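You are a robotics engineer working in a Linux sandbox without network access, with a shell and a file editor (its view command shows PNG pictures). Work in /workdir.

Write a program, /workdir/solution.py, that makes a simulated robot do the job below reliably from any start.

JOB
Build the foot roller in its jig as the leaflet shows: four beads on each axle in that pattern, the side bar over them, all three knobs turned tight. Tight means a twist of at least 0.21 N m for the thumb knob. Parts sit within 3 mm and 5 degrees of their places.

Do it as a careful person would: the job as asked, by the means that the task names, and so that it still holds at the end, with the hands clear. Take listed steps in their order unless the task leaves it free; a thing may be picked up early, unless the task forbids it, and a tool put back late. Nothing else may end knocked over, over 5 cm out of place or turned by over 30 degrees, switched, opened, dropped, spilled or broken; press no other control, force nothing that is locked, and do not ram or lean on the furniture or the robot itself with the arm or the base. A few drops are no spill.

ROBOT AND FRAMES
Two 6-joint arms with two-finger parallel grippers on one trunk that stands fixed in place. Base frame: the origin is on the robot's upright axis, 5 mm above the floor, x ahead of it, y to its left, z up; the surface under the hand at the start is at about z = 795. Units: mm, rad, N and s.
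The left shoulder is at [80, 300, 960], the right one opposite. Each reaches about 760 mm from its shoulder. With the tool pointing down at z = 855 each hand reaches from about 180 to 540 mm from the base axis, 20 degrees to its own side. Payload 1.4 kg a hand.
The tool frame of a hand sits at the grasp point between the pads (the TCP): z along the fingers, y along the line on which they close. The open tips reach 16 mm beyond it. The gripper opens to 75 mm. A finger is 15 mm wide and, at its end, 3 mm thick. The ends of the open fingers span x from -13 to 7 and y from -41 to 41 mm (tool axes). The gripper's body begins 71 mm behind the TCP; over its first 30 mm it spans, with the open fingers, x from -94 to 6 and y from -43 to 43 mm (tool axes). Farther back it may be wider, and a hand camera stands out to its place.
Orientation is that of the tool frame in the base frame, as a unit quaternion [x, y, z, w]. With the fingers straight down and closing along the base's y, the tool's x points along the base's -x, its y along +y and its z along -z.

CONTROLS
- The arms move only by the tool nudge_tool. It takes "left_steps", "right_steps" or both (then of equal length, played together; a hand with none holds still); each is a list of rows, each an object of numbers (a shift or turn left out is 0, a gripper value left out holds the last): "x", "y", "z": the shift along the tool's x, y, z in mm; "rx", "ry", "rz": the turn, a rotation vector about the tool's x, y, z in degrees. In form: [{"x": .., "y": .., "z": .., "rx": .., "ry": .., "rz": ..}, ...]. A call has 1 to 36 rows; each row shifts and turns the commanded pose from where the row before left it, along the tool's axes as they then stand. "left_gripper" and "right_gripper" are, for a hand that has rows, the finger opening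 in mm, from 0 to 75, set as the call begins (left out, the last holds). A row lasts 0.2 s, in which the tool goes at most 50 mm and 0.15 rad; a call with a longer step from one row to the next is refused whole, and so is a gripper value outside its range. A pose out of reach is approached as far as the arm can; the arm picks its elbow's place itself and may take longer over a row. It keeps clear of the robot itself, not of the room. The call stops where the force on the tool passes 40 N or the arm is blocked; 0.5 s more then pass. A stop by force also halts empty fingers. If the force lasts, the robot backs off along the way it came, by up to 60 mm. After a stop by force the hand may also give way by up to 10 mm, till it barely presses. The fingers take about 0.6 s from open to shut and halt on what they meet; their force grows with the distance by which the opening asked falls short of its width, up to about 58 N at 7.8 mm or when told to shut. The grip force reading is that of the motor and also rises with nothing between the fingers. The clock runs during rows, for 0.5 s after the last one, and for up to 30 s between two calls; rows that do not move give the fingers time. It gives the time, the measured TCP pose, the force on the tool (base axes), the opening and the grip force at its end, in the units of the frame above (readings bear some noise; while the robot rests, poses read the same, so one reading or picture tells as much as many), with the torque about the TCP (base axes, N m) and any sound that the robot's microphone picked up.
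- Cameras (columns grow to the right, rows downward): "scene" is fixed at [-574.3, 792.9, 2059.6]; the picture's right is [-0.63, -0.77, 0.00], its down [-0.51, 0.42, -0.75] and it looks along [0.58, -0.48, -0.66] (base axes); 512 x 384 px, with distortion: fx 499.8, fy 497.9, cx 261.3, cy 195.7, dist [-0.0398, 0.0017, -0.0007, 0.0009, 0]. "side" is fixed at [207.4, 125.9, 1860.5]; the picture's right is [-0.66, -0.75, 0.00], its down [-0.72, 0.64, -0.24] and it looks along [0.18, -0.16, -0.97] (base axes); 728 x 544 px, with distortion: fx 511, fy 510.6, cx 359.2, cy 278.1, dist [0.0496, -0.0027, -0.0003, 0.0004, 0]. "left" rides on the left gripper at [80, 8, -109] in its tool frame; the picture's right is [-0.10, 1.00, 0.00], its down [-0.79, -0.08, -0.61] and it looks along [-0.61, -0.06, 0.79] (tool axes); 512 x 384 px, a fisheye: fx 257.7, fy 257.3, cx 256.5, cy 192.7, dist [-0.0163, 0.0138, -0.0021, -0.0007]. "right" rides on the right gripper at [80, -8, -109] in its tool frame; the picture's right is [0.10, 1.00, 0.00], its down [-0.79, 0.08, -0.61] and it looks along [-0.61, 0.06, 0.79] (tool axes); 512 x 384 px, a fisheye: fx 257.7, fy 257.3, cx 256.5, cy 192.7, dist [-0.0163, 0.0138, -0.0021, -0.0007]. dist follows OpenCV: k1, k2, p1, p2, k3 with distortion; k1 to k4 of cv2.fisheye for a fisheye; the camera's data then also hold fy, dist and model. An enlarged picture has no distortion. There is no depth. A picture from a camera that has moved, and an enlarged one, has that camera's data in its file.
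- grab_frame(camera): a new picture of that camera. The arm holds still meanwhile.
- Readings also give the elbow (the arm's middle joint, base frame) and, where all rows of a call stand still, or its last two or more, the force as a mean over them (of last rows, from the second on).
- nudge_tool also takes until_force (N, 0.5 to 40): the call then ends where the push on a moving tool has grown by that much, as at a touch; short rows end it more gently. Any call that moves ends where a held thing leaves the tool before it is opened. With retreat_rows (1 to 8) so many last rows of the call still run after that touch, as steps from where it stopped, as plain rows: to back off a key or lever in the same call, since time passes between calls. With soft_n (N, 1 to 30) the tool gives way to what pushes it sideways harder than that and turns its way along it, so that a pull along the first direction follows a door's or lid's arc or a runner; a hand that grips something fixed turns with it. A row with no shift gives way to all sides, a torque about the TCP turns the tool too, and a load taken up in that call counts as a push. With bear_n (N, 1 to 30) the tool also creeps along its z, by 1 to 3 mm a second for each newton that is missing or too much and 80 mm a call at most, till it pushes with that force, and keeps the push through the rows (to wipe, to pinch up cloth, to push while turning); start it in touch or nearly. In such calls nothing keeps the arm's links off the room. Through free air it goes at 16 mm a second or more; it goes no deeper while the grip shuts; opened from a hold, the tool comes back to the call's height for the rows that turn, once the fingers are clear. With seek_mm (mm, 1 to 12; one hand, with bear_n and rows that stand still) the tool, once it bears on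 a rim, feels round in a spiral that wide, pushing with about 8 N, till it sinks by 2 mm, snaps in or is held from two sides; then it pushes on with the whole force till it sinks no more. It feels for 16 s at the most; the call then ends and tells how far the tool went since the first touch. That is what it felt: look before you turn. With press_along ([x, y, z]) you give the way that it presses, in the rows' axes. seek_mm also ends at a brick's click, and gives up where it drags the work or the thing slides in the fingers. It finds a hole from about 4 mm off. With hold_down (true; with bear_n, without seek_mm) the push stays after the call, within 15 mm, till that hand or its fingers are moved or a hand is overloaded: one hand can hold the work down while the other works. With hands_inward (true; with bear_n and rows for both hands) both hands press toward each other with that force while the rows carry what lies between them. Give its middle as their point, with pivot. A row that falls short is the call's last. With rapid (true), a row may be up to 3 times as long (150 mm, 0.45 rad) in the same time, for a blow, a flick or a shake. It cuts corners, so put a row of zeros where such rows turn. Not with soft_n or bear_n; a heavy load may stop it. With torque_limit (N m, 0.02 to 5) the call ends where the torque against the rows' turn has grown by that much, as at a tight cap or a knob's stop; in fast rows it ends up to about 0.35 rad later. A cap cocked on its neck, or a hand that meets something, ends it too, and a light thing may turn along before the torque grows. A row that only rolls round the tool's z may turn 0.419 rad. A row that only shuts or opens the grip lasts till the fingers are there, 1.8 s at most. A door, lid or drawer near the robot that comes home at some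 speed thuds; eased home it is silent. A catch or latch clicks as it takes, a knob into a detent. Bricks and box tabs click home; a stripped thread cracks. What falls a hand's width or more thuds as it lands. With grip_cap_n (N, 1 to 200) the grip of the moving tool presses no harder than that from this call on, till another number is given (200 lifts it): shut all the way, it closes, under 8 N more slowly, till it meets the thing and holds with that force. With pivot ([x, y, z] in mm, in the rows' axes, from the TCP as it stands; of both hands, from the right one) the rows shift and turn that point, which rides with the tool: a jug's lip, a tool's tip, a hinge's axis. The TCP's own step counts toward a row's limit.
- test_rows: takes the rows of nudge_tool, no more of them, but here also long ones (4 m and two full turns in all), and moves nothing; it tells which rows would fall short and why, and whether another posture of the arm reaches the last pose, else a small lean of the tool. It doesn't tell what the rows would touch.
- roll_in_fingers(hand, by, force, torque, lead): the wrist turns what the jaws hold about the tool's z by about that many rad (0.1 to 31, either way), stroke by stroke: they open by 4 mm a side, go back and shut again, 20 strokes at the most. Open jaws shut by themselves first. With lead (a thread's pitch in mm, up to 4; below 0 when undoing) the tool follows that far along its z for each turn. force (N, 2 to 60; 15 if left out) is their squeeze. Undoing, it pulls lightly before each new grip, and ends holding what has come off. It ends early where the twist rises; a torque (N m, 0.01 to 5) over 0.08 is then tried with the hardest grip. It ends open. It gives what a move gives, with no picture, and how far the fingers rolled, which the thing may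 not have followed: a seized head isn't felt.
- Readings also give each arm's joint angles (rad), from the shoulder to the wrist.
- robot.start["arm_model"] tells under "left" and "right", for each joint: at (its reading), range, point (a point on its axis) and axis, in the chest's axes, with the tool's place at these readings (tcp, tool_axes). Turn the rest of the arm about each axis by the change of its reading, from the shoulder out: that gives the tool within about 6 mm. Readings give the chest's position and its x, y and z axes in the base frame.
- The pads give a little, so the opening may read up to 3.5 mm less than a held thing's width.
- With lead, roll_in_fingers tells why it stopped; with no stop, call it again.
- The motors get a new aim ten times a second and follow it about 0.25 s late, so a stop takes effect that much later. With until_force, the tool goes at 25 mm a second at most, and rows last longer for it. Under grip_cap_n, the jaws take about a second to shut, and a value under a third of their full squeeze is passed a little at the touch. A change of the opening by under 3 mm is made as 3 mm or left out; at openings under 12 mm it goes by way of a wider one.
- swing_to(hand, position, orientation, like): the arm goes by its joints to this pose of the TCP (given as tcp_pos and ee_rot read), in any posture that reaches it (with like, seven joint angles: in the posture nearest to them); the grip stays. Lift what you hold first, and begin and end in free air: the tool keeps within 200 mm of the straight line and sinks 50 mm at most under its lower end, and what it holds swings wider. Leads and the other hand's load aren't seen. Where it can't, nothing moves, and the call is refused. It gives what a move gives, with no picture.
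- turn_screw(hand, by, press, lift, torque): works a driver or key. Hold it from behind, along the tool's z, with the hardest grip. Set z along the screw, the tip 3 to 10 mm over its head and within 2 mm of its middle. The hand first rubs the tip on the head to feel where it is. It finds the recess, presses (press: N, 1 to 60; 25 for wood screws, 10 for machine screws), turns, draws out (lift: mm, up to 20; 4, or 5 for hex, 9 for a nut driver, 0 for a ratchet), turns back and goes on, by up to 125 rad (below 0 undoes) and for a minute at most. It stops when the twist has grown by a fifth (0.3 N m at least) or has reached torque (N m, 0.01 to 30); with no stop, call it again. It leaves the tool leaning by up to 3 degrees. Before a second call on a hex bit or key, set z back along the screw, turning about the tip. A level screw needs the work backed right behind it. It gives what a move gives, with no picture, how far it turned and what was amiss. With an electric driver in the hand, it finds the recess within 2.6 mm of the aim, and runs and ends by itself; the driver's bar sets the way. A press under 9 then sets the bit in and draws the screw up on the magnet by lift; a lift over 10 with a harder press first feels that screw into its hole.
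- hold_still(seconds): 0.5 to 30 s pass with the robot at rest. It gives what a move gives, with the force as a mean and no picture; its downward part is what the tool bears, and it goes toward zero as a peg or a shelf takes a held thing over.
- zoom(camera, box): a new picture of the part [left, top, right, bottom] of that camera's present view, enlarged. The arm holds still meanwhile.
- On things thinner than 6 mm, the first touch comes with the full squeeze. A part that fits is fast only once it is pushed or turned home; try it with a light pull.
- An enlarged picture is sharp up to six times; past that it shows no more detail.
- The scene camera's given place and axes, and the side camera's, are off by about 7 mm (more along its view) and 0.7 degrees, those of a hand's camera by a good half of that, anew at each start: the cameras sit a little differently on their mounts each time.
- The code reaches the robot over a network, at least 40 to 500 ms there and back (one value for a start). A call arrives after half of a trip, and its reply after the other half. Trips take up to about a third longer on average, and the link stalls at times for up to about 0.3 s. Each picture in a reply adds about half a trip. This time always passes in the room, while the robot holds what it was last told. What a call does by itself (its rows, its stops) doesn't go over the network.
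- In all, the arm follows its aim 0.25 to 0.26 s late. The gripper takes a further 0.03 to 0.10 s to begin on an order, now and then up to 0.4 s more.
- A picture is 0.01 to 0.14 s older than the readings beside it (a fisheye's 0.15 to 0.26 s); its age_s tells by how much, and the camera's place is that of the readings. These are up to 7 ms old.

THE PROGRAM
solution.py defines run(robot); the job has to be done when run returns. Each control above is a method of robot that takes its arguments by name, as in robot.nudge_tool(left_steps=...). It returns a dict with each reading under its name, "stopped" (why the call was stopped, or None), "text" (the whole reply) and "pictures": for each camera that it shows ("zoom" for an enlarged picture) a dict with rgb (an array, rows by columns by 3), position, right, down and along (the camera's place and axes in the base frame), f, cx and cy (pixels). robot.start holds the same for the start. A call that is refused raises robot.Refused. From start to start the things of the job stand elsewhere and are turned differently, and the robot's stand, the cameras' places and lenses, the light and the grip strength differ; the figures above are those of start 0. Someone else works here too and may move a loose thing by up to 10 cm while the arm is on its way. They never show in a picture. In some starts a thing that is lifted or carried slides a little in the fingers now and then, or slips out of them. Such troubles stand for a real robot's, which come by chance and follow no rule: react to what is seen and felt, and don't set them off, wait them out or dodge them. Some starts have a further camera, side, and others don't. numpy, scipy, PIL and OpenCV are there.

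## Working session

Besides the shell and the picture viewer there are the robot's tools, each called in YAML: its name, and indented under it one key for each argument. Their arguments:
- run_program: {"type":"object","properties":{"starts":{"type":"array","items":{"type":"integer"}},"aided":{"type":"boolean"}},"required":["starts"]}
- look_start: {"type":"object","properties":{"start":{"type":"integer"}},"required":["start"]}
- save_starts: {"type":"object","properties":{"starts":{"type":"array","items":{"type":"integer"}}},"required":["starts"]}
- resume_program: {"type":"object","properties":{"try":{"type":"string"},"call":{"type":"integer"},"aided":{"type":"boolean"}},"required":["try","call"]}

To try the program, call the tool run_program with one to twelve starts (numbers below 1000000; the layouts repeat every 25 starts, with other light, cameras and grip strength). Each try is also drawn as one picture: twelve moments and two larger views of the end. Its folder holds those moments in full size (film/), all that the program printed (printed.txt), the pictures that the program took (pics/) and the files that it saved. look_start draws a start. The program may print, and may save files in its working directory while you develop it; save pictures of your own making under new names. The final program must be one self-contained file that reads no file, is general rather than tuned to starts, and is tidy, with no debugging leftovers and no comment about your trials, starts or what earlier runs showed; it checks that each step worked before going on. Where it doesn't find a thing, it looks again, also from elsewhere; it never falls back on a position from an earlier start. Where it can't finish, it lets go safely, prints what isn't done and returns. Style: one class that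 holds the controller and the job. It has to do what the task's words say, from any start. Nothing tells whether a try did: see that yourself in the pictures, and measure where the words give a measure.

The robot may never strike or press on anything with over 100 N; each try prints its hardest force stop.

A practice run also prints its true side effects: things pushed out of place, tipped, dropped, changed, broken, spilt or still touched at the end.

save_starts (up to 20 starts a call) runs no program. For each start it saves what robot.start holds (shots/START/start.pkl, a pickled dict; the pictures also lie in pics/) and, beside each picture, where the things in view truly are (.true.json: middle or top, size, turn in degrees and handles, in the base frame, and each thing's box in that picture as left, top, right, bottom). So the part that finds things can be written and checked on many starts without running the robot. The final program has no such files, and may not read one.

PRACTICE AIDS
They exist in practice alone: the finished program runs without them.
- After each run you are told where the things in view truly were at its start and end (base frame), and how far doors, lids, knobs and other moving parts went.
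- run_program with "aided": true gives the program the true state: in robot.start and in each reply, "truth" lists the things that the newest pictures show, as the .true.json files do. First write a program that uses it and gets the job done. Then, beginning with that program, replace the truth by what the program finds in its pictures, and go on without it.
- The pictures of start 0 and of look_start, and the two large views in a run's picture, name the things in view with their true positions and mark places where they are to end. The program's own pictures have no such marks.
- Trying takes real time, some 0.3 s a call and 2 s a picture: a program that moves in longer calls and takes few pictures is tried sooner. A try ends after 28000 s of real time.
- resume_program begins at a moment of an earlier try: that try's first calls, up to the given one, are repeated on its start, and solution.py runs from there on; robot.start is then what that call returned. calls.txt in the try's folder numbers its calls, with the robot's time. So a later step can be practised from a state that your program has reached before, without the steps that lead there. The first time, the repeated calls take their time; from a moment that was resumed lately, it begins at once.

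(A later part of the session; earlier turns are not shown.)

```bash
cd /workdir; cat src/f_job.py
```

```text
# ---------------------------------------------------------------- the job

# Where the left hand looks from at first (x, y, height over the table, heading, lean); the right one mirrors it.
SURVEY = [(330, 420, 155, 20, -10), (330, 300, 135, 70, -15), (480, 340, 125, 60, 0), (500, 330, 125, 0, 15),
          (505, 330, 125, -85, 0), (440, 320, 135, -60, -10), (300, 300, 135, 0, -15), (300, 160, 135, -80, -10),
          (290, 150, 145, -10, -10), (300, 60, 155, 0, 0), (360, 90, 215, -35, 40), (490, 70, 245, 15, 45),
          (480, 120, 245, -75, 45), (480, 130, 300, -15, 42), (545, 230, 215, -5, 28), (390, 200, 205, -15, 20),
          (330, 360, 190, -30, 20)]
TABLE_GUESS = 795
# How far a started knob still has to go down its thread, at 1 mm a turn.
THREAD = 5.6
# The leaflet's steps: each part, and its seat along the frame and over the lower bar.
LAYERS = [(SMOOTH, GROOVED), (GROOVED, KNOBBLY), (GROOVED, KNOBBLY), (SMOOTH, GROOVED)]
STEPS = ([(outer if x else middle, x, 13 + 26 * level)
          for level, (middle, outer) in enumerate(LAYERS) for x in sorted(AXLES, key=abs)]
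         + [(BAR, 0, SHOULDER + 8)] + [(KNOB, x, SHOULDER + 27.5) for x in sorted(AXLES, key=abs)])


class FootRollerJob:
    """Drives the two arms and builds the roller.

    A LookupError means that something is not where it was thought to be: the step begins again with a new look.
    A RuntimeError ends the job.
    """

    def __init__(self, robot):
        self.robot, self.reply = robot, robot.start
        self.arms = [make_arm(robot.start, name) for name in ("left", "right")]
        self.lenses = robot.start["pictures"]
        self.things, self.built, self.doubted, self.close_views = [], [], [], []
        self.chance = np.random.default_rng(0)
        self.frame = self.mat = self.clutter = None

    # ------------------------------------------------------------ moving

    def note(self, reply):
        self.reply = reply
        for arm in self.arms:
            joints = read_joints(arm, reply)
            arm.slack = np.clip(arm.slack + (joints - arm.joints) / 0.0026, -1, 1)
            arm.joints, arm.gap = joints, reply[arm.name + "_finger_gap"]

    def play(self, arm, aims, gap=None, **options):
        """Sends joint aims as rows; tells whether they all ran."""
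        if gap is not None:
            options[arm.name + "_gripper"] = float(gap)
        rows = []
        for goal in np.clip(aims, *(arm.limits + [0.004, -0.004]).T):
            for arm.aim in between(arm, arm.aim, goal, 46):
                command = chain(arm, arm.aim)[0]
                step, arm.command = inv(arm.command) @ command, command
                values = np.r_[step[:3, 3], rotvec(step[:3, :3]) / DEG].tolist()
                rows.append(dict(zip(("x", "y", "z", "rx", "ry", "rz"), values)))
        for first in range(0, len(rows), 36):
            self.note(self.robot.nudge_tool(**{arm.name + "_steps": rows[first:first + 36]}, **options))
            cut_short = self.reply["stopped"] or "out of reach" in self.reply["text"]
            if cut_short:
                self.anchor(arm)
            if arm.load and arm.gap < 10:
                lost, arm.load = arm.load, None
                raise LookupError(f"the {lost.shape.name} left the fingers")
            if cut_short:
                return False
        return True

    def anchor(self, arm):
        """Sets the arm's command anew where the arm is, as rows count from a command that a stop leaves unknown."""
        arm.aim = aim_for(arm, arm.joints, 0)
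        arm.command = chain(arm, arm.aim)[0]
        self.note(self.robot.swing_to(hand=arm.name, position=arm.command[:3, 3].tolist(),
                                      orientation=Rotation.from_matrix(arm.command[:3, :3]).as_quat().tolist(),
                                      like=list(self.reply[arm.name + "_joint angles"])))

    def relax(self, arm, rows=1, **options):
        """Stays, and no longer pushes against anything."""
        return self.play(arm, [aim_for(arm, arm.joints, 0)] * rows, **options)

    def partner(self, arm):
        return self.arms[arm is self.arms[0]]

    def room(self, arm=None, without=None):
        """What an arm has to keep clear of."""
        things = [thing for thing in self.things + self.built + [self.frame] if thing is not without]
        points = [apply(thing.pose, thing.shape.skin) for thing in things] + [self.clutter]
        points += [PEDESTAL + each.base * [1, 1, 0] for each in self.arms]
        if arm:
            other = self.partner(arm)
            forearm = apply(shoulder_seat(other), np.linspace(*chain(other, other.joints)[1][2:4], 8))
            points += [apply(tool_pose(other), HAND_SKIN)] + [forearm + 35 * way for way in (EX, -EX, EY, -EY, -EZ)]
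        return Record(things=things, points=np.vstack(points), mat=self.mat, frame=self.frame, load=arm and arm.load, margin=2)

    def travel(self, arm, goal, gap=None):
        """Goes over whatever is in the way to a posture."""
        for _ in range(3):
            aims, last = [], arm.joints
            for stop, reach in zip(route(self.room(arm), arm, goal, max(arm.gap, gap or 0)), (25, 38, 18)):
                if norm(stop - last) > 0.002:
                    way = np.clip((stop - last) / 0.01, -1, 1)
                    aims += [aim_for(arm, q, way) for q in between(arm, last, stop, reach) + [stop]]
                last = stop
            if self.play(arm, aims + 3 * (aims[-1:] or [arm.aim]), gap):
                return
        raise RuntimeError(f"the {arm.name} arm is stopped on its way")

    def park(self, arm):
        if norm(arm.joints - arm.stations[-1]) > 0.1:
            self.travel(arm, arm.stations[-1])

    def glide(self, arm, goal, pace, pivot=(0, 0, 0), press=0.0, rest=2, **options):
        """Takes a point of the tool straight to where it is in the goal pose, so many mm a row."""
        handle = rigid(shift=pivot)
        start = tool_pose(arm) @ handle
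        step = difference(goal @ handle, start)
        aims, last, way = [], arm.joints, np.zeros(6)
        for part in np.linspace(0, 1, int(max(norm(step[3:]), 150 * norm(step[:3])) / pace) + 2)[1:]:
            q = motor_joints(arm, stepped(start, part * step) @ inv(handle), arm.slack, margin=0)
            way, last = np.clip(way + (q - last) / 0.003, -1, 1), q
            aims.append(aim_for(arm, q + arm.faults[3] * abs(way) * (np.sign(way) - arm.slack), way, press))
        return self.play(arm, aims + aims[-1:] * rest, **options)

    def settle(self, arm, goal, tolerance, pivot=(0, 0, 0), tries=10):
        """Inches toward a pose until the turn and a point's shift are within tolerance; tells whether they are."""
        handle, kick = rigid(shift=pivot), np.full(6, 1.3)
        for left in range(tries, -1, -1):
            miss = difference(goal @ handle, tool_pose(arm) @ handle) / tolerance
            if abs(miss).max() < 1 or not left:
                return abs(miss).max() < 1
            start = arm.joints
            effects = joint_effects(arm, start, apply(chain(arm, start)[0], pivot)) / np.c_[tolerance]
            step = trim_step(effects, miss)
            way = np.sign(step)
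            step += arm.faults[3] * abs(way) * (way - arm.slack)
            idle = 0.3 * arm.slack * (way == 0)
            if not self.play(arm, [aim_for(arm, start + step, way * push + idle) for push in (kick, 0.9)]):
                return False
            kick = np.where(way * (arm.joints - start) < 0.3 * abs(step), kick + 0.25, kick)
            kick = np.where(way * (arm.joints - start) > abs(step) + 0.003, kick - 0.2, kick)

    def sink(self, arm, depth, pace=3, **options):
        """Lowers the hand from the shoulder alone, which keeps it true sideways; gives how far it went."""
        start, height = arm.joints, tool_pose(arm)[2, 3]
        shoulder = np.eye(6)[1]
        turn = -depth / joint_effects(arm, start, chain(arm, start)[0][:3, 3])[5, 1]
        turns = np.linspace(0, turn, int(abs(depth) / pace) + 2).tolist() + [turn]
        self.play(arm, [aim_for(arm, start + part * shoulder, np.sign(turn) * shoulder) for part in turns], **options)
        return height - tool_pose(arm)[2, 3]

    # ------------------------------------------------------------ looking

    def look(self, arm, point=None, radius=30):
        """A view from an arm's camera: the wide one, or one enlarged round a point."""
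        if point is None:
            picture = self.robot.grab_frame(camera=arm.name)["pictures"][arm.name]
        else:
            wide = make_view(self.lenses[arm.name], arm)
            half = np.clip(wide.focal[0] * np.arctan(radius / norm(point - wide.pose[:3, 3])), 43, 170)
            middle = np.clip(project(wide, point), half, np.array(wide.rgb.shape[1::-1]) - 1 - half)
            box = np.r_[middle - half, middle + half].astype(int).tolist()
            picture = self.robot.zoom(camera=arm.name, box=box)["pictures"]["zoom"]
        view = make_view(picture, arm)
        view.tones = tones_of(view.rgb, 0.6 if point is None else 1.1)
        view.open = np.pad(np.ones_like(view.rgb[4:-4, 4:-4, 0]), 4)
        view.hands = [(tool_pose(each), each.gap) for each in self.arms]
        return view

    def tour(self):
        """Wide views of the table from many sides; after the first round, from somewhat different places."""
        views, self.close_views = self.close_views, []
        for arm in self.arms:
            for station in arm.stations:
                if self.frame is None:
                    self.play(arm, [station] * 6)
                else:
                    station = np.clip(station + self.chance.uniform(-0.06, 0.06, 6), *arm.limits.T)
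                    if clearance(self.room(arm), arm, station, 0) < 25:
                        continue
                    self.travel(arm, station, 0)
                views.append(self.look(arm))
                mask_hand(views[-1], camera_seat(arm), 2.5 if self.frame else 6)
        return views

    def survey(self):
        """Calibrates the arms on what they see of the table, and finds the frame and the parts."""
        for arm in self.arms:
            arm.stations = [solve_joints(arm, rigid(tool_turn(heading * DEG * arm.side, lean * DEG),
                                                    [x, y * arm.side, TABLE_GUESS + z]))
                            for x, y, z, heading, lean in SURVEY]
            self.play(arm, [solve_joints(arm, shifted(arm.command, [-30, 20 * arm.side, 80]))], gap=0)
        views = self.tour()
        spots, self.miss = calibrate(self.arms, views)
        level = table_frame(spots, TABLE_GUESS)
        for arm in self.arms:
            arm.level = level
            for view in views:
                if view.hand == arm.name:
                    view.pose, view.hands = level @ view.pose, []
                    mask_hand(view, camera_seat(arm), 2.5)
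        self.frame = levelled(find_frame(views))
        self.mat = find_mat(views, self.frame)
        self.find_parts(views)
        self.clutter = find_clutter(apply(level, spots), self.mat, self.things)

    def find_parts(self, views):
        """Takes the likeliest finds for the parts that are still to be built in."""
        allowed = (self.mat > -170) & (thing_distance(self.frame, GROUND + 20 * EZ) > 10)
        finds = find_beads(views, allowed, 40) + find_knobs(views, allowed, 14) + find_bars(views)
        for find in finds:
            find.score *= 0.85 ** sum(norm(find.pose[:3, 3] - place) < 10 for place in self.doubted)
        finds = distinct([levelled(find) for find in finds if plausible(find, views, self.frame)])
        wanted = [shape.name for shape, _, _ in STEPS[len(self.built):]]
        self.things = []
        for find in finds:
            if find.shape.name in wanted:
                wanted.remove(find.shape.name)
                self.things.append(find)

    def post_lookout(self, way):
        """Brings the free hand's camera to where it sees the work from the side."""
        other = self.partner(way.arm)
        tools = [shifted(way.goal, height * EZ) @ rigid(rot(-EZ * turn)) @ way.grip
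                 for height in (way.top, way.lowest) for turn in np.arange(0, way.sweep + 0.3, 0.4)]
        post = vantage(self.room(other), other, apply(way.goal, (way.top / 2 - 8) * EZ),
                       np.vstack([apply(tool, HAND_SKIN) for tool in tools]), heading_of(tools[0]))
        self.travel(other, other.stations[-1] if post is None else post)

    def anchors(self):
        return [self.frame] + [thing for thing in self.built if thing.shape is BAR or thing.shape is KNOB]

    def see_load(self, arm, at_frame=True):
        """Finds how the part lies in the fingers and gives its pose; at the frame, by both cameras against it."""
        tool, shape = tool_pose(arm), arm.load.shape
        pose = tool @ arm.load.pose
        views = [self.look(eye, pose[:3, 3] - 10 * EZ, shape.span + 10) for eye in (self.arms if at_frame else [arm])]
        terms = dict(views=views, spread=[0.03, 0.1, 0.03, 3, 2, 3], axes=tool[:3, :3], others=self.built,
                     anchors=self.anchors() if at_frame else ())
        found = fit(Record(shape=shape, pose=pose), **terms)
        if found.score < 0.4:
            slides = [rigid(rot(EY * turn), (x, 0, z)) for turn in (-0.3, 0, 0.3)
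                      for x, z in ((0, 0), (-7, 0), (7, 0), (0, -7), (0, 7))]
            found = best_fit(shape, [tool @ slide @ inv(tool) @ found.pose for slide in slides], **terms)
        if found.score < 0.25:
            raise LookupError(f"the {shape.name} can't be made out in the fingers")
        arm.load.pose = inv(tool) @ found.pose
        return found.pose

    def height_of(self, part):
        """How far over its seat a part is seen on its axle; infinite if it isn't seen near it."""
        views = [self.look(arm, part.pose[:3, 3], part.shape.span + 20) for arm in self.arms]
        found = best_fit(part.shape, [shifted(part.pose, z * EZ) for z in (0, 5)], views, [0.01, 0.01, 0.003, 0.4, 0.4, 4],
                         (5, 4, 3, 2, 1.5, 1, 0.7), others=self.built, anchors=self.anchors())
        return (found.pose - part.pose)[2, 3] if found.score > 0.21 else np.inf

    def on_axle(self, part):
        """Whether a part is seen on its seat, or a knob on its thread: from here, or else from farther off."""
        limit = 7.2 if part.shape is KNOB else 3
        if abs(self.height_of(part)) < limit:
            return True
        self.park_both()
        return abs(self.height_of(part)) < limit

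    # ------------------------------------------------------------ handling

    def park_both(self):
        for arm in sorted(self.arms, key=lambda arm: norm(arm.joints - arm.stations[-1])):
            self.park(arm)

    def take(self, grasp):
        """Picks a loose thing up, after a close look at it."""
        arm, thing, shape = grasp.arm, grasp.thing, grasp.thing.shape
        self.park(self.partner(arm))
        self.travel(arm, motor_joints(arm, shifted(grasp.tool, HOVER * grasp.up)), grasp.gap)
        view = self.look(arm, thing.pose[:3, 3], shape.span + 5)
        found = best_fit(shape, [thing.pose], [view], [0.02, 0.02, 0.03, 4, 4, 1.5], others=self.room(without=thing).things)
        if found.score < 0.35:
            self.doubted.append(thing.pose[:3, 3])
            self.close_views = [view]
            raise LookupError(f"the {shape.name} isn't where it was seen")
        tool = found.pose @ inv(thing.pose) @ grasp.tool
        self.glide(arm, tool, 8)
        self.settle(arm, tool, [0.035] * 3 + [1.5] * 3)
        self.relax(arm, 7, gap=0, grip_cap_n=shape.squeeze)
        if abs(arm.gap + 1 - shape.width) > 4:
            self.release(arm, grasp.gap, HOVER * grasp.up)
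            raise LookupError(f"the fingers missed the {shape.name}")
        arm.load = Record(shape=shape, pose=inv(tool_pose(arm)) @ found.pose, origin=grasp)
        if arm.load.pose[2, 2] > 0 and shape is not KNOB:
            arm.load.pose = arm.load.pose @ FLIP
        self.things = [other for other in self.things if other is not thing]
        self.glide(arm, shifted(tool, HOVER * grasp.up), 8, rest=3)
        self.see_load(arm, at_frame=False)

    def release(self, arm, gap, retreat):
        arm.load = None
        self.relax(arm, 4, gap=gap)
        self.glide(arm, shifted(tool_pose(arm), retreat), 8)

    def set_down(self, grasp):
        """Puts the held part on the table where a grasp has it."""
        arm = grasp.arm
        grasp = grasp_of(self.room(), arm, grasp.thing, inv(arm.load.pose)) or grasp
        self.travel(arm, motor_joints(arm, shifted(grasp.tool, HOVER * grasp.up)))
        self.glide(arm, shifted(grasp.tool, 4 * EZ), 6)
        self.settle(arm, shifted(grasp.tool, 4 * EZ), [0.035] * 3 + [3, 3, 2])
        self.sink(arm, 7)
        self.release(arm, grasp.gap, HOVER * grasp.up)
        self.things.append(grasp.thing)

    def best_grasp(self, things, ways):
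        """The best grasp of any of the things that suits one of the ways down the axle."""
        options = []
        for thing in things:
            room = self.room(without=thing)
            for way in ways:
                grasp = grasp_of(room, way.arm, thing, way.grip)
                if grasp:
                    grasp.merit += way.merit
                    options.append(grasp)
        return best_of(options)

    def rearrange(self, things, ways):
        """Moves one of the things to where it can be taken in one of those ways; tells whether it could."""
        options = []
        for thing in things:
            room = self.room(without=thing)
            lifts = list(filter(None, (grasp_of(room, arm, thing, grip_at(thing.shape, lean))
                                       for arm in self.arms for lean in LEANS)))
            for place in resting_places(room, self.arms, thing.shape) if lifts else []:
                onward = [grasp.merit + way.merit for way in ways
                          for grasp in [grasp_of(room, way.arm, place, way.grip)] if grasp]
                for lift in lifts if onward or not ways else []:
                    drop = grasp_of(room, lift.arm, place, lift.grip)
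                    if drop:
                        options.append(Record(lift=lift, drop=drop, merit=2 * lift.merit + drop.merit + max(onward, default=0)))
        move = best_of(options)
        if move:
            self.take(move.lift)
            self.set_down(move.drop)
        return bool(move)

    def fetch(self, part):
        """Picks up a part so that it can go on its seat, first moving it or a neighbour if need be."""
        ways = holds(self.room(), self.arms, part)
        if not ways:
            raise RuntimeError(f"no hand reaches the seat of the {part.shape.name}")
        for _ in range(4):
            stock = [thing for thing in self.things if thing.shape is part.shape]
            grasp = self.best_grasp(stock, ways)
            if grasp:
                self.take(grasp)
                return grasp.arm
            crowd = [thing for thing in self.things
                     if any(0 < thing_distance(each, apply(thing.pose, thing.shape.skin)).min() < 60 for each in stock)]
            if not (self.rearrange(stock, ways) or self.rearrange(crowd, [])):
                break
        raise LookupError(f"no {part.shape.name} is seen where a hand can take it")

    def line_up(self, arm, goal):
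        """Brings the held part to a pose at the frame, by what both cameras see."""
        shape = arm.load.shape
        for _ in range(4):
            self.see_load(arm)
            before = arm.joints
            self.settle(arm, goal @ inv(arm.load.pose), shape.tolerance, apply(arm.load.pose, -shape.foot * EZ), 15)
            if arm.joints is before or shape.tolerance[3] > 0.8:
                return

    def enter(self, arm, way, gate):
        """Gets the held part past the height at which it could come to rest on the axle."""
        depth = 1 if arm.load.shape is KNOB else 5
        for ahead in (0, 0, 1.5, -1.5, 0, 3, -3):
            self.line_up(arm, shifted(way.goal, (gate + 4) * EZ + ahead * heading_of(tool_pose(arm))))
            self.sink(arm, 16, 2)
            if (self.see_load(arm) - way.goal)[2, 3] < gate - depth:
                return
            self.glide(arm, shifted(way.goal, (gate + 6) * EZ) @ inv(arm.load.pose), 3)
        raise LookupError(f"the {arm.load.shape.name} doesn't go on its axle")

    def mount(self, part):
        """Fetches a part, puts it on its axle and lets go of it; a knob is started on its thread."""
        arm, shape = self.fetch(part), part.shape
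        way = descent(self.room(), arm, part, inv(arm.load.pose))
        if not way:
            raise LookupError(f"the {shape.name} lies too far askew in the fingers")

        def tool_at(height):
            return shifted(way.goal, height * EZ) @ inv(arm.load.pose)

        self.travel(arm, motor_joints(arm, tool_at(way.top + 9)))
        self.post_lookout(way)
        self.anchor(arm)
        self.enter(arm, way, way.top)
        if shape is KNOB:
            self.twist(arm, way, way.sweep, press=2)
            self.release(arm, shape.width + 14, 12 * EZ)
            return
        if shape is not BAR:
            shoulder = way.top - (STUD_TOP - SHOULDER)
            self.glide(arm, tool_at(shoulder + 5), 4)
            self.enter(arm, way, shoulder)
        for press in (0.5, 2, 4):
            left = (shifted(part.pose, way.lowest * EZ) - tool_pose(arm) @ arm.load.pose)[:3, 3]
            if left[2] < -3:
                self.glide(arm, shifted(tool_pose(arm), left), 4, press=press)
        self.release(arm, shape.width + 10, (way.top + 9 - way.lowest) * EZ)

    def twist(self, arm, way, angle, press=1):
        """Turns the hand clockwise about an axle; gives the torque against it."""
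        tool = tool_pose(arm)
        goal = way.goal @ rigid(rot(-EZ * angle), -EZ * angle / (2 * np.pi)) @ inv(way.goal) @ tool
        self.glide(arm, goal, 15, apply(inv(tool) @ way.goal, 10 * EZ), press)
        return self.reply[arm.name + "_ft_torque"][2]

    def tighten(self, part):
        """Turns a started knob down, stroke by stroke, until it twice resists firmly."""
        way = stroke(self.room(), self.arms, part)
        arm, wide, height, free, firm = way.arm, KNOB.width + 14, THREAD, [], 0
        self.things.append(Record(shape=KNOB, pose=shifted(part.pose, height * EZ)))
        self.park(self.partner(arm))
        self.travel(arm, motor_joints(arm, shifted(way.goal, (way.top + 9) * EZ) @ way.grip), wide)
        self.things.pop()
        for count in range(1, 70):
            start = shifted(way.goal, max(height, 0) * EZ) @ way.grip
            self.glide(arm, start, 17, 5 * EZ)
            self.settle(arm, start, [0.04, 0.04, 0.15, 1.5, 1.5, 2], 5 * EZ)
            self.relax(arm, 4, gap=0, grip_cap_n=KNOB.squeeze)
            if abs(arm.gap - KNOB.width) > 5:
                self.release(arm, wide, 12 * EZ)
                raise LookupError("the thumb knob has left its thread")
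            pieces, limit = 1 if height > 0.9 else int(way.sweep / 0.35), np.median(free or [0.1]) + 0.4
            for _ in range(pieces):
                torque = self.twist(arm, way, way.sweep / pieces)
                firm = firm + 1 if torque > limit else firm
                if torque > limit:
                    break
                free.append(torque)
                height -= way.sweep / pieces / (2 * np.pi)
            else:
                firm = 0
            self.relax(arm, 3, gap=wide)
            if firm == 2:
                self.glide(arm, shifted(tool_pose(arm), (way.top + 9) * EZ), 8)
                if 1.5 < self.height_of(part) < way.top:
                    raise RuntimeError("the thumb knob jams before it is down")
                return
            if count % 5 == 0:
                seen = self.height_of(part)
                height = seen if seen < way.top else height
        raise RuntimeError("the thumb knob doesn't get tight")

    def let_go(self):
        """Puts back what a hand still holds, and draws both hands back."""
        for arm in self.arms:
            if arm.load:
                try:
                    self.glide(arm, shifted(tool_pose(arm), 30 * EZ), 6)
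                    self.set_down(arm.load.origin)
                except LookupError as trouble:
                    print(f"While letting go, {trouble}.")
        self.park_both()

    def attempt(self, action, part):
        try:
            action(part)
            return True
        except LookupError as trouble:
            print(f"Looking again, as {trouble}.")
            self.let_go()
            return False

    def add(self, part):
        """Does one step of the leaflet."""
        for _ in range(6):
            self.attempt(self.mount, part)
            if self.on_axle(part) and (part.shape is not KNOB or self.attempt(self.tighten, part)):
                self.built.append(part)
                return
            self.find_parts(self.tour())
        raise RuntimeError(f"the {part.shape.name} could not be put in its place")

    def build(self):
        try:
            self.survey()
            for shape, x, z in STEPS[len(self.built):]:
                self.add(Record(shape=shape, pose=self.frame.pose @ rigid(shift=(x, 0, z))))
            self.park_both()
            print("The foot roller is built and its three knobs are tight.")
        except (RuntimeError, self.robot.Refused) as trouble:
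            print(f"Not done, as {trouble}. Still missing:", ", ".join(step[0].name for step in STEPS[len(self.built):]))
            self.let_go()


def run(robot):
    FootRollerJob(robot).build()
```

```bash
cd /workdir; cat src/b_shapes.py src/c_sight.py src/d_find.py
```

```text
# ---------------------------------------------------------------- shapes

def swept(profile, creases=(), core=(0, 0), at=(0, 0, 0), sides=40, grain=3):
    """Edge pieces of a (radius, height) profile that runs from the top down, round a rectangular core.

    Each row holds a piece's middle, its direction, the normals of its two faces and whether it is a crease.
    """
    rings, sharp = [profile[0]], [False]
    for i, (a, b) in enumerate(zip(profile, profile[1:]), 1):
        pieces = int(abs(a[1] - b[1]) // grain) + 1
        rings += list(np.linspace(a, b, pieces + 1)[1:])
        sharp += [False] * (pieces - 1) + [i in creases]
    angles = (np.arange(sides + 1) + 0.5) * 2 * np.pi / sides
    outward = np.c_[np.cos(angles), np.sin(angles), 0 * angles]
    path = np.c_[np.sign(outward) * [*core, 0] + at, outward]
    path = np.vstack([np.linspace(a, b, int(norm(a - b) // 5) + 1, endpoint=False) for a, b in zip(path, path[1:])])
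    corners = np.array([path[:, :3] + max(r, 0.01) * path[:, 3:] + h * EZ for r, h in rings])
    around, down = np.roll(corners, -1, axis=1) - corners, np.diff(corners, axis=0)
    faces = unit(np.cross(down, around[1:] + around[:-1]))
    marks = np.array(sharp)[:, None, None] + 0 * corners[..., :1]
    level = np.dstack([(corners + around / 2)[1:-1], unit(around[1:-1]), faces[:-1], faces[1:], marks[1:-1]])
    upright = np.dstack([corners[:-1] + down / 2, -unit(down), np.roll(faces, 1, axis=1), faces, 0 * marks[1:]])
    edges = np.vstack([level.reshape(-1, 13), upright.reshape(-1, 13)])
    convex = np.sum(np.cross(edges[:, 6:9], edges[:, 9:12]) * edges[:, 3:6], axis=1) > 0.02
    return edges[convex | (edges[:, 12] > 0)]


def mirrored(profile):
    return profile + [(r, -h) for r, h in profile[::-1]]


def make_shape(name, edges, blocks, **more):
    """Blocks are rounded slabs that fill the shape: x, bottom, top, radius and half the core's sides.

    A part also has the width and the height (waist) at which it is gripped, how much higher that may be
    (leeway), the grip's force, its weight, how far its foot is under its middle, the radius of a close look
    at it (span), the turns that leave it looking the same and how well it has to be lined up (turn, shift).
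    """
    skin = [swept([(0, top), (r / 2, top), (r, top), (r, low), (0, low)], (1,), core, x * EX, 16)[:, :3]
            for x, low, top, r, *core in blocks]
    return Record(name=name, edges=np.random.default_rng(0).permutation(np.vstack(edges)),
                  blocks=np.array(blocks, float), skin=np.vstack(skin), **more)


def make_bead(name, shoulder, creases):
    profile = mirrored([(6.6, 9), (6.6, 12.2), (7.4, 13)] + shoulder)
    creases = [i for crease in creases for i in (crease, len(profile) - 1 - crease)]
    return make_shape(name, [swept(profile, creases)], [(0, -13, 13, 17, 0, 0), (0, -9, 9, 21, 0, 0)],
                      width=42, waist=0, leeway=10.5, squeeze=30, weight=0.2, foot=13, span=40,
                      turns=SPINS + [FLIP @ spin for spin in SPINS], tolerance=[0.03, 0.03, 0.15, 0.9, 0.9, 2.5])


SPIN = 10 * DEG
SPINS = [rigid(rot(-EZ * SPIN * i)) for i in range(36)]
FLIP = rigid(rot(EY * np.pi))
AXLES = (-60, 0, 60)
SLAB_CORE = (83, 15.5)
SHOULDER, STUD_TOP = 106, 130
GROOVED = make_bead("grooved bead", [(17.7, 13), (20.8, 10.3)], (1, 3))
KNOBBLY = make_bead("knobbly bead", [(17.5, 13), (19.5, 11), (20.3, 8)], (1,))
SMOOTH = make_bead("smooth bead", [(16, 13), (18.5, 12.3), (20.3, 10.5), (21, 8)], (1,))
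KNOB = make_shape("thumb knob",
                  [swept([(0, 11.5), (13.2, 11.5), (14.4, 10.3), (14.4, 1.2), (8.5, 1.2)]),
                   swept([(8.5, 1.2), (8.5, -11.2), (0, -11.2)], grain=0.7)],
                  [(0, 1, 11.5, 14.5, 0, 0), (0, -11.5, 2, 8.5, 0, 0)],
                  width=29, waist=6, leeway=7.5, squeeze=30, weight=0.1, foot=11.5, span=28,
                  turns=SPINS, tolerance=[0.03, 0.03, 0.15, 0.6, 0.6, 2])
BAR = make_shape("side bar",
                 [swept(mirrored([(0, 8), (12, 8)]), (1, 2), SLAB_CORE, sides=24)]
                 + [swept([(3.8, -8), (3.3, -7.5), (3.3, 7.5), (3.8, 8)], (1, 2), at=x * EX, sides=24) for x in AXLES],
                 [(0, -8, 8, 12, *SLAB_CORE)], width=55, waist=1, leeway=6.5, squeeze=55, weight=1.0, foot=8, span=110,
                 turns=SPINS[::18], tolerance=[0.02, 0.02, 0.009, 0.7, 0.7, 2])
STUD = [(0, STUD_TOP), (1.9, STUD_TOP), (2.8, STUD_TOP - 0.9), (2.8, SHOULDER)]
FRAME = make_shape("frame",
                   [swept(STUD, at=x * EX, sides=24, grain=0.7) for x in AXLES]
                   + [swept([(2.8, SHOULDER), (5, SHOULDER), (5.9, SHOULDER - 1), (5.9, 0)], at=x * EX, sides=24)
                      for x in AXLES] + [swept([(0, 0), (12, 0), (12, -1)], (1,), SLAB_CORE, sides=24)],
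                   [(0, -16, 0, 2, 106, 38)] + [(x, 0, SHOULDER, 6, 0, 0) for x in AXLES]
                   + [(x, SHOULDER, STUD_TOP, 3, 0, 0) for x in AXLES])


def thing_distance(thing, points):
    """Roughly how far points lie outside a thing; negative inside."""
    x, y, z = apply(inv(thing.pose), points).T
    return np.min([np.maximum(np.hypot(np.maximum(abs(x - at) - long, 0), np.maximum(abs(y) - wide, 0)) - r,
                              np.maximum(low - z, z - top))
                   for at, low, top, r, long, wide in thing.shape.blocks], axis=0).T


def finger_distance(points, gap):
    """Roughly how far points, in tool axes, lie outside the fingers."""
    x, y, z = points.T
    beyond = abs(y) - gap / 2
    thickness = np.interp(z, [-50, -20, 0, 14], [25, 10, 5, 3])
    slope = np.interp(x, [-94, -75, -55, -37, -5], [-56, -50, -38, -20, 15])
    return np.max([-beyond, beyond - thickness, x - 6, -94 - x, 0.75 * (z - slope), -66 - z], axis=0).T


# Boxes (least and greatest corner, tool axes) round the palm, the wrist, the camera's stalk and the camera.
HAND_BOXES = np.array([[[-95, -48, -92], [6, 48, -64]], [[-94, -34, -205], [-12, 34, -92]],
                       [[-12, -13, -127], [70, 13, -116]], [[66, -19, -136], [95, 19, -107]]])
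HAND_SKIN = np.vstack([list(product(*np.linspace(*box, 4).T)) for box in HAND_BOXES]
                      + [list(product((-15, 6), (-30, 0, 30), (-40, -13, 14)))])
# Points that fence off an arm's pedestal and the beam under it, counted from the pedestal's foot.
PEDESTAL = np.array([(80 * np.cos(a), 80 * np.sin(a), z) for a in np.arange(-1.6, 1.7, 0.2) for z in range(0, 200, 20)]
                    + list(product((60, 80, 100), range(-300, 300, 20), (20, 40, 60))))


def body_distance(points):
    """How far points, in tool axes, lie outside the rest of the hand."""
    return np.min([np.maximum(low - points, points - high).max(axis=-1) for low, high in HAND_BOXES], axis=0)


def hand_outline(gap):
    """The points of the hand that can come lowest, in tool axes."""
    tips = [(x, side * (gap / 2 + y), 14) for x in (-6, 6) for y in (0, 3) for side in (-1, 1)]
    return np.vstack([tips] + [list(product(*box.T)) for box in HAND_BOXES[:2]]
                     + [(80 + 15 * np.cos(a), y, -121 + 15 * np.sin(a)) for a in (0, np.pi / 2) for y in (-19, 19)])


# ---------------------------------------------------------------- fitting shapes to pictures

# How far a view's pose is usually off (turn, shift) once the arm is calibrated.
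VIEW_SPREAD = np.array([0.003, 0.003, 0.003, 1.5, 1.5, 1.5])


def sample(image, pixels):
    flat = pixels.reshape(len(pixels), -1, 2).astype(np.float32)
    values = cv2.remap(image, flat, None, cv2.INTER_LINEAR, borderMode=cv2.BORDER_REPLICATE)
    return values.reshape(pixels.shape[:-1] + image.shape[2:])


def tones_of(rgb, blur):
    """Log brightness, and the log ratios of red to green and of green to blue."""
    logs = np.log(cv2.GaussianBlur(rgb.astype(np.float32), (0, 0), blur) + 20)
    return logs @ np.float32([[0.3, 1.5, 0], [0.5, -1.5, 1.5], [0.2, 0, -1.5]])


def mask_hand(view, seat, margin):
    """Marks the part of a wide view that neither the lens's rim nor its own hand covers."""
    pixels = np.mgrid[1.5:view.rgb.shape[1]:4, 1.5:view.rgb.shape[0]:4].T
    rays = apply(seat, sight_lines(view, pixels)[:, :, None] * np.arange(70, 200, 4)[:, None])
    clear = np.minimum(finger_distance(rays, view.gap), body_distance(rays)).min(axis=2) > margin
    clear &= norm(pixels - view.centre) < 1.03 * view.focal[0]
    view.open = np.pad(np.kron(clear[1:-1, 1:-1], np.ones((4, 4))), 4).astype(np.uint8)


def visible_edges(thing, view, others, most):
    """Points on the thing's outline and creases that the view shows, and their directions; in its own axes."""
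    edges, eye = thing.shape.edges, apply(inv(thing.pose), view.pose[:3, 3])
    one, two = (np.sum((eye - edges[:, :3]) * edges[:, k:k + 3], axis=1) > 0 for k in (6, 9))
    edges = edges[(one != two) | (one & (edges[:, 12] > 0))]
    edges = edges[sample(view.open, project(view, apply(thing.pose, edges[:, :3]))) > 0][:most]
    points = apply(thing.pose, edges[:, :3])
    sight = (view.pose[:3, 3] - points)[:, None]
    rays = points[:, None] + unit(sight) * np.minimum(np.linspace(1.6, 11, 30) ** 2, norm(sight) - 25)[..., None]
    shown = thing_distance(thing, rays[:, :14]).min(axis=1) > -0.7
    for other in others:
        if other is not thing and norm(other.pose[:3, 3] - thing.pose[:3, 3]) < 200:
            shown &= thing_distance(other, rays).min(axis=1) > 0.7
    for tool, gap in view.hands:
        if norm(tool[:3, 3] - thing.pose[:3, 3]) < 220:
            local = apply(inv(tool), rays)
            shown &= np.minimum(finger_distance(local, gap), body_distance(local)).min(axis=1) > 1.2
    return edges[shown, :3], edges[shown, 3:6]


def edge_profiles(view, pose, edges, reach):
    """Across each edge: its point and direction, the offsets tried, and how much each looks like that edge."""
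    points, along = apply(pose, edges[0]), edges[1] @ pose[:3, :3].T
    sight = unit(points - view.pose[:3, 3])
    across = unit(np.cross(along, sight))
    pixels, aside, onward = project(view, np.array([points, points + across, points + np.cross(sight, across)]))
    step = max(1 / np.median(norm(aside - pixels)), reach / 9)
    count = max(int(reach / step), 2) + 2
    offsets = np.arange(-count, count + 1) * step
    grid = (pixels[:, None, None] + (aside - pixels)[:, None, None] * offsets[:, None, None]
            + (onward - pixels)[:, None, None] * step * np.array([-1, 0, 1])[:, None])
    tones = sample(view.tones, grid)
    change = norm((tones[:, 2:] - tones[:, :-2]).mean(axis=2))
    stray = norm(ndimage.uniform_filter1d(tones[:, :, 2] - tones[:, :, 0], 3, axis=1))[:, 1:-1]
    return points, across, offsets[1:-1], change, (change ** 2 - stray ** 2) / (change ** 2 + stray ** 2 + 0.002)


def edge_misses(view, pose, edges, reach):
    """For each edge point: itself, the way across, how far off the picture's edge is, the tolerance and the merit."""
    points, across, offsets, change, likeness = edge_profiles(view, pose, edges, reach)
    before, here, after = change[:, :-2], change[:, 1:-1], change[:, 2:]
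    merit = np.maximum(likeness[:, 1:-1], 0) * (here >= before) * (here > after)
    rank = merit * np.sqrt(here) * np.exp(-1.5 * (offsets[1:-1] / offsets[-1]) ** 2)
    best = np.arange(len(points)), rank.argmax(axis=1)
    fraction = 0.5 * (after - before)[best] / np.maximum((2 * here - before - after)[best], 1e-6)
    misses = offsets[best[1] + 1] + np.clip(fraction, -1, 1) * (offsets[1] - offsets[0])
    return points, across, misses, np.full(len(points), 0.3 * offsets[-1]), merit[best]


def fit(thing, views, spread, reaches=(5, 4, 3, 2, 1.5, 1, 0.7), others=(), axes=np.eye(3), most=300, anchors=()):
    """Moves a thing so that its edges fall on those in the views.

    Spread tells how far it may be off (turn, shift) in the given axes. Anchors are things whose places
    count as known, so that they show how far each view is off. The result's score, up to 1, tells how much
    of its outline the pictures bear out.
    """
    found = Record(shape=thing.shape, pose=thing.pose, score=0.0)
    scale = block_diag(axes, axes) / np.asarray(spread)
    prior = block_diag(scale @ scale.T, *[np.diag(VIEW_SPREAD ** -2)] * (len(views) if anchors else 0))
    state, middle = np.zeros(len(prior)), rigid(shift=thing.pose[:3, 3])
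    for k, reach in enumerate(reaches):
        if k % 2 == 0:
            outlines = [(i, each, visible_edges(each, view, [found, *others], most))
                        for i, view in enumerate(views) for each in (found, *anchors)]
        parts = []
        for i, each, edges in outlines:
            if len(edges[0]) < 5:
                continue
            columns = slice(6 * i + 6, 6 * i + 12)
            pose = stepped(middle, state[columns]) @ inv(middle) @ each.pose if anchors else each.pose
            points, across, *more = edge_misses(views[i], pose, edges, reach)
            rows = np.zeros((len(points), len(prior)))
            if anchors:
                rows[:, columns] = np.c_[np.cross(points - middle[:3, 3], across), across]
            if each is found:
                rows[:, :6] = np.c_[np.cross(points - pose[:3, 3], across), across]
            parts.append((rows, *more, np.full(len(points), each is found)))
        if not parts:
            return Record(shape=thing.shape, pose=thing.pose, score=0.0)
        rows, misses, widths, merits, own = map(np.concatenate, zip(*parts))
        step = np.zeros(len(prior))
        for slack in (3, 1.5, 1):
            agreement = merits / (1 + ((misses - rows @ step) / (slack * widths)) ** 2)
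            weighted = rows.T * 0.2 * agreement / widths ** 2
            step = np.linalg.solve(weighted @ rows + prior, weighted @ misses - prior @ state)
        found.pose, found.score = stepped(found.pose, step[:6]), agreement[own].sum() / (own.sum() + 10)
        state = np.r_[difference(found.pose, thing.pose), (state + step)[6:]]
        found.state = state
    return found


# ---------------------------------------------------------------- finding things

CELL = 2.0
GROUND = np.stack(np.meshgrid(np.arange(160, 800, CELL), np.arange(-640, 640, CELL), 0, indexing="ij"), -1)[:, :, 0]
MAT = 9.0


def plan_view(view, height, image):
    """An image of a view spread out on a level plane, and how far each cell of it can be trusted."""
    coarse = cv2.resize(GROUND, None, fx=0.25, fy=0.25) + height * EZ
    sight = view.pose[:3, 3] - coarse
    trust = np.maximum(unit(sight)[..., 2] - 0.4, 1e-4) ** 1.5 * 400 / norm(sight)
    fine = cv2.resize(np.dstack([project(view, coarse), trust]).astype(np.float32), None, fx=4, fy=4)
    return sample(image, fine[..., :2]), fine[..., 2] * sample(view.open, fine[..., :2])


def plan(views, height):
    """The tones of a level plane, blended from all views; NaN where none shows it."""
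    tones, trust = map(np.array, zip(*(plan_view(view, height, view.tones) for view in views)))
    return np.einsum("nijk,nij->ijk", tones, trust) / np.where(trust.any(axis=0), trust.sum(axis=0), np.nan)[..., None]


def dark_spots(views, height, radius):
    """How much darker than its surroundings a disc at that height is, over the ground."""
    total, weight = 0, 0.1
    disc = cv2.getStructuringElement(cv2.MORPH_ELLIPSE, (int(3 * radius / CELL) | 1,) * 2)
    for view in views:
        tones, trust = plan_view(view, height, view.tones)
        trust = cv2.erode(trust, np.ones((int(radius) | 1,) * 2))
        light = cv2.GaussianBlur(tones[..., 0], (0, 0), 0.3 * radius / CELL)
        total += trust * np.sqrt(np.clip(cv2.morphologyEx(light, cv2.MORPH_BLACKHAT, disc), 0, 0.5))
        weight += trust
    return cv2.GaussianBlur(total / weight, (0, 0), 0.3 * radius / CELL)


def peaks(chart, count, apart):
    """The cells of the highest local maxima."""
    cells = np.argwhere((chart == ndimage.maximum_filter(chart, int(2 * apart / CELL))) & (chart > 0.05))
    return [tuple(cell) for cell in cells[np.argsort(-chart[tuple(cells.T)])[:count]]]


def best_views(views, point, count):
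    """Near and steep views that show a point from different sides."""
    showing = [view for view in views if sample(view.open, project(view, point + 8 * np.eye(3))).all()]
    sights = np.reshape([view.pose[:3, 3] - point for view in showing], (-1, 3))
    costs, chosen = norm(sights) ** 2 / np.maximum(sights[:, 2], 20), []
    for _ in showing[:count]:
        best = costs.argmin()
        chosen.append(showing[best])
        costs *= 1 + np.exp(-(norm(unit(sights) - unit(sights[best])) / 0.4) ** 2)
        costs[best] = np.inf
    return chosen


def best_fit(shape, poses, views, spread, reaches=(8, 6, 5, 4, 3, 2, 1.5, 1), **more):
    fits = [fit(Record(shape=shape, pose=pose), views, spread, reaches, **more) for pose in poses]
    return max(fits, key=lambda found: found.score)


def leanings(angles, count):
    """Turns that tip the vertical by each angle toward so many sides."""
    sides = [rot(EZ * 2 * np.pi * i / count)[:, 0] for i in range(count)]
    return [rot(side * angle * DEG) for angle in angles for side in (sides if angle % 180 else sides[:1])]


def tones_within(thing, views):
    ring = apply(thing.pose, [0.27 * thing.shape.width * turn[:, 2] + 4 * EZ for turn in leanings([90], 12)])
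    tones = [np.median(sample(view.tones, project(view, ring)), axis=0) for view in views]
    return np.median(tones, axis=0)


def bead_kind(thing, views):
    _, redness, yellowness = tones_within(thing, views)
    return KNOBBLY if redness - yellowness > 0.8 else SMOOTH if redness > yellowness else GROOVED


def distinct(things):
    """The best of things that share a place."""
    kept = []
    for thing in sorted(things, key=lambda t: -t.score):
        if all(thing_distance(other, thing.pose[:3, 3]) > 6 for other in kept):
            kept.append(thing)
    return kept


def find_beads(views, allowed, count):
    """Beads by their dark bores, and the pink ones also by their colour."""
    heights = np.array([25, 30, 35])
    charts = np.array([dark_spots(views, height, 6.6) for height in heights])
    pink = cv2.GaussianBlur(np.nan_to_num(plan(views, 20) @ [0, 1, -1]), (0, 0), 5) - 0.5
    hints = [(GROUND[cell] + heights[charts[(..., *cell)].argmax()] * EZ, 12)
             for cell in peaks(charts.max(axis=0) * allowed, count, 12)]
    hints += [(GROUND[cell] + 20 * EZ, 0) for cell in peaks(pink * allowed, count // 5, 20)]
    beads = []
    for point, over_middle in hints:
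        near = best_views(views, point, 6)
        if len(near) >= 2:
            starts = [rigid(turn, point - over_middle * turn[:, 2]) for turn in leanings([0, 23], 6)]
            bead = best_fit(GROOVED, starts, near[:4], [0.3] * 3 + [4] * 3)
            beads.append(best_fit(bead_kind(bead, near), [bead.pose], near, [0.3] * 3 + [4] * 3, (3, 2, 1.5, 1)))
    return beads


def find_knobs(views, allowed, count):
    knobs = []
    for cell in peaks(np.maximum(dark_spots(views, 12, 14), dark_spots(views, 23, 14)) * allowed, count, 12):
        near = best_views(views, GROUND[cell] + 18 * EZ, 6)
        if len(near) >= 2:
            starts = [rigid(turn, GROUND[cell] + 20 * EZ - 3 * turn[:, 2]) for turn in leanings([0, 60, 110, 180], 6)]
            upright, other = (best_fit(KNOB, poses, near, [0.5] * 3 + [6] * 3) for poses in (starts[:1], starts[1:]))
            knobs.append(upright if upright.score > 0.95 * other.score else other)
    return knobs


def rod_chart(views):
    """How much each cell of the ground looks like the foot of an upright axle."""
    total, weight = 0, 2
    for view in views:
        pixels = np.mgrid[:view.rgb.shape[1], :view.rgb.shape[0]].T
        up = unit(project(view, apply(view.pose, sight_lines(view, pixels)) + 0.01 * EZ) - pixels)
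        along, across = (norm(sample(view.tones, pixels + way) - sample(view.tones, pixels - way)) ** 2
                         for way in (up, up[..., ::-1] * [1, -1]))
        upright = np.float32(np.maximum(across - 3 * along, 0) / (across + 0.004))
        edges, trust = zip(*(plan_view(view, height, upright) for height in range(40, 125, 12)))
        sight = (GROUND - view.pose[:3, 3]) * [1, 1, 0]
        trust = (np.min(trust, axis=0) > 0) * (abs(norm(sight) - 280) < 200)
        aside = 6 * unit(np.cross(EZ, sight))
        sides = [sample(np.mean(edges, axis=0), (GROUND - GROUND[0, 0] + way)[..., 1::-1] / CELL) for way in (aside, -aside)]
        total += trust * np.minimum(*sides)
        weight += trust
    return total / weight


def slab_places(views, marks, count):
    """Likely poses of a wooden slab, by its outline against the mat and by three marks in a row on it."""
    warmth = np.nan_to_num(plan(views, MAT + 18)[..., 1:].sum(axis=2), nan=0.3)
    marks = cv2.dilate(marks, np.ones((3, 3)))
    patch = GROUND[:109, :109] - GROUND[54, 54]
    turns = [rot(EZ * yaw * DEG) for yaw in range(0, 180, 3)]
    charts = []
    for turn in turns:
        depth = thing_distance(Record(shape=BAR, pose=rigid(turn)), patch)
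        inside, outside = depth < 0, (depth > 0) & (depth < 12)
        row = [np.roll(marks, np.round(x * turn[:2, 0] / CELL).astype(int), (0, 1)) for x in AXLES]
        charts.append(0.3 * cv2.filter2D(warmth, -1, inside / inside.sum() - outside / outside.sum())
                      + (np.min(row, axis=0) + np.mean(row, axis=0)) / 2 - cv2.filter2D(marks, -1, inside / inside.sum()))
    best = np.argmax(charts, axis=0)
    return [rigid(turns[best[cell]], GROUND[cell]) for cell in peaks(np.max(charts, axis=0), count, 20)]


def find_frame(views):
    frames = [best_fit(FRAME, [shifted(place, (MAT + 16) * EZ)], best_views(views, place[:3, 3] + 80 * EZ, 8),
                       [0.01, 0.01, 0.1, 8, 8, 2]) for place in slab_places(views, rod_chart(views), 8)]
    return max(frames, key=lambda frame: frame.score, default=None)


def find_bars(views):
    holes = np.maximum(dark_spots(views, MAT + 15, 3.5), dark_spots(views, MAT + 23, 3.5))
    starts = [rigid(shift=(x, 0, MAT + z)) for x in (-7, 0, 7) for z in (8, 16)]
    return [best_fit(BAR, [place @ start for start in starts], best_views(views, place[:3, 3], 6),
                     [0.1] * 3 + [6] * 3, most=150) for place in slab_places(views, holes, 4)]


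def find_mat(views, frame):
    """How far inside the edge of the grey mat round the jig each cell of the ground lies."""
    warmth = plan(views, MAT)[..., 1:].sum(axis=2)
    away = norm((GROUND - frame.pose[:3, 3] + 70 * EX)[..., :2] / [110, 250])
    grey = (warmth < (np.nanpercentile(warmth[away < 1], 30) + np.nanmedian(warmth[away > 1.6])) / 2) & (away < 2.2)
    patches, _ = ndimage.label(ndimage.binary_opening(grey, iterations=4))
    cells = np.argwhere(patches == np.bincount(patches[away < 1])[1:].argmax() + 1)
    middle, size, angle = cv2.minAreaRect(GROUND[tuple(cells.T)][:, :2].astype(np.float32))
    return np.min(np.divide(size, 2) - abs((GROUND - [*middle, 0]) @ rot(EZ * angle * DEG))[..., :2], axis=2)


def chart_at(chart, points):
    cells = np.clip(np.round((points - GROUND[0, 0])[..., :2] / CELL), 0, np.array(chart.shape) - 1).astype(int)
    return chart[cells[..., 0], cells[..., 1]]


def levelled(thing):
    """The thing set exactly upright if it nearly is."""
    axis = thing.pose[:3, 2]
    if axis[2] > np.cos(7 * DEG):
        thing.pose = stepped(thing.pose, np.r_[np.cross(axis, EZ), 0, 0, 0])
    return thing


def plausible(thing, views, frame):
    """Whether a find rests on something, apart from the frame, and has a part's colour."""
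    lowest = apply(thing.pose, thing.shape.skin)[:, 2].min()
    near = best_views(views, thing.pose[:3, 3], 6)
    return (thing.score > 0.25 and -7 < lowest < 28 and thing_distance(frame, thing.pose[:3, 3]) > 5
            and len(near) > 1 and tones_within(thing, near)[1] > -0.1)


def find_clutter(spots, mat, things):
    """Points on and under whatever else stands on the table, and where the bar's battens may lie."""
    spots = spots[(spots[:, 2] > 18) & (spots[:, 2] < 125) & (chart_at(mat, spots) < 0) & (spots[:, 0] > 250)]
    spots = spots[np.min([thing_distance(thing, spots) for thing in things], axis=0) > 10]
    spots = spots[np.sum(norm(spots[:, None] - spots) < 25, axis=1) >= 3]
    battens = [apply(thing.pose, BAR.skin * [0.8, 1, 0] - 10 * EZ) for thing in things if thing.shape is BAR]
    return np.vstack([spots * [1, 1, part] for part in (1, 0.75, 0.5, 0.25)] + battens)
```

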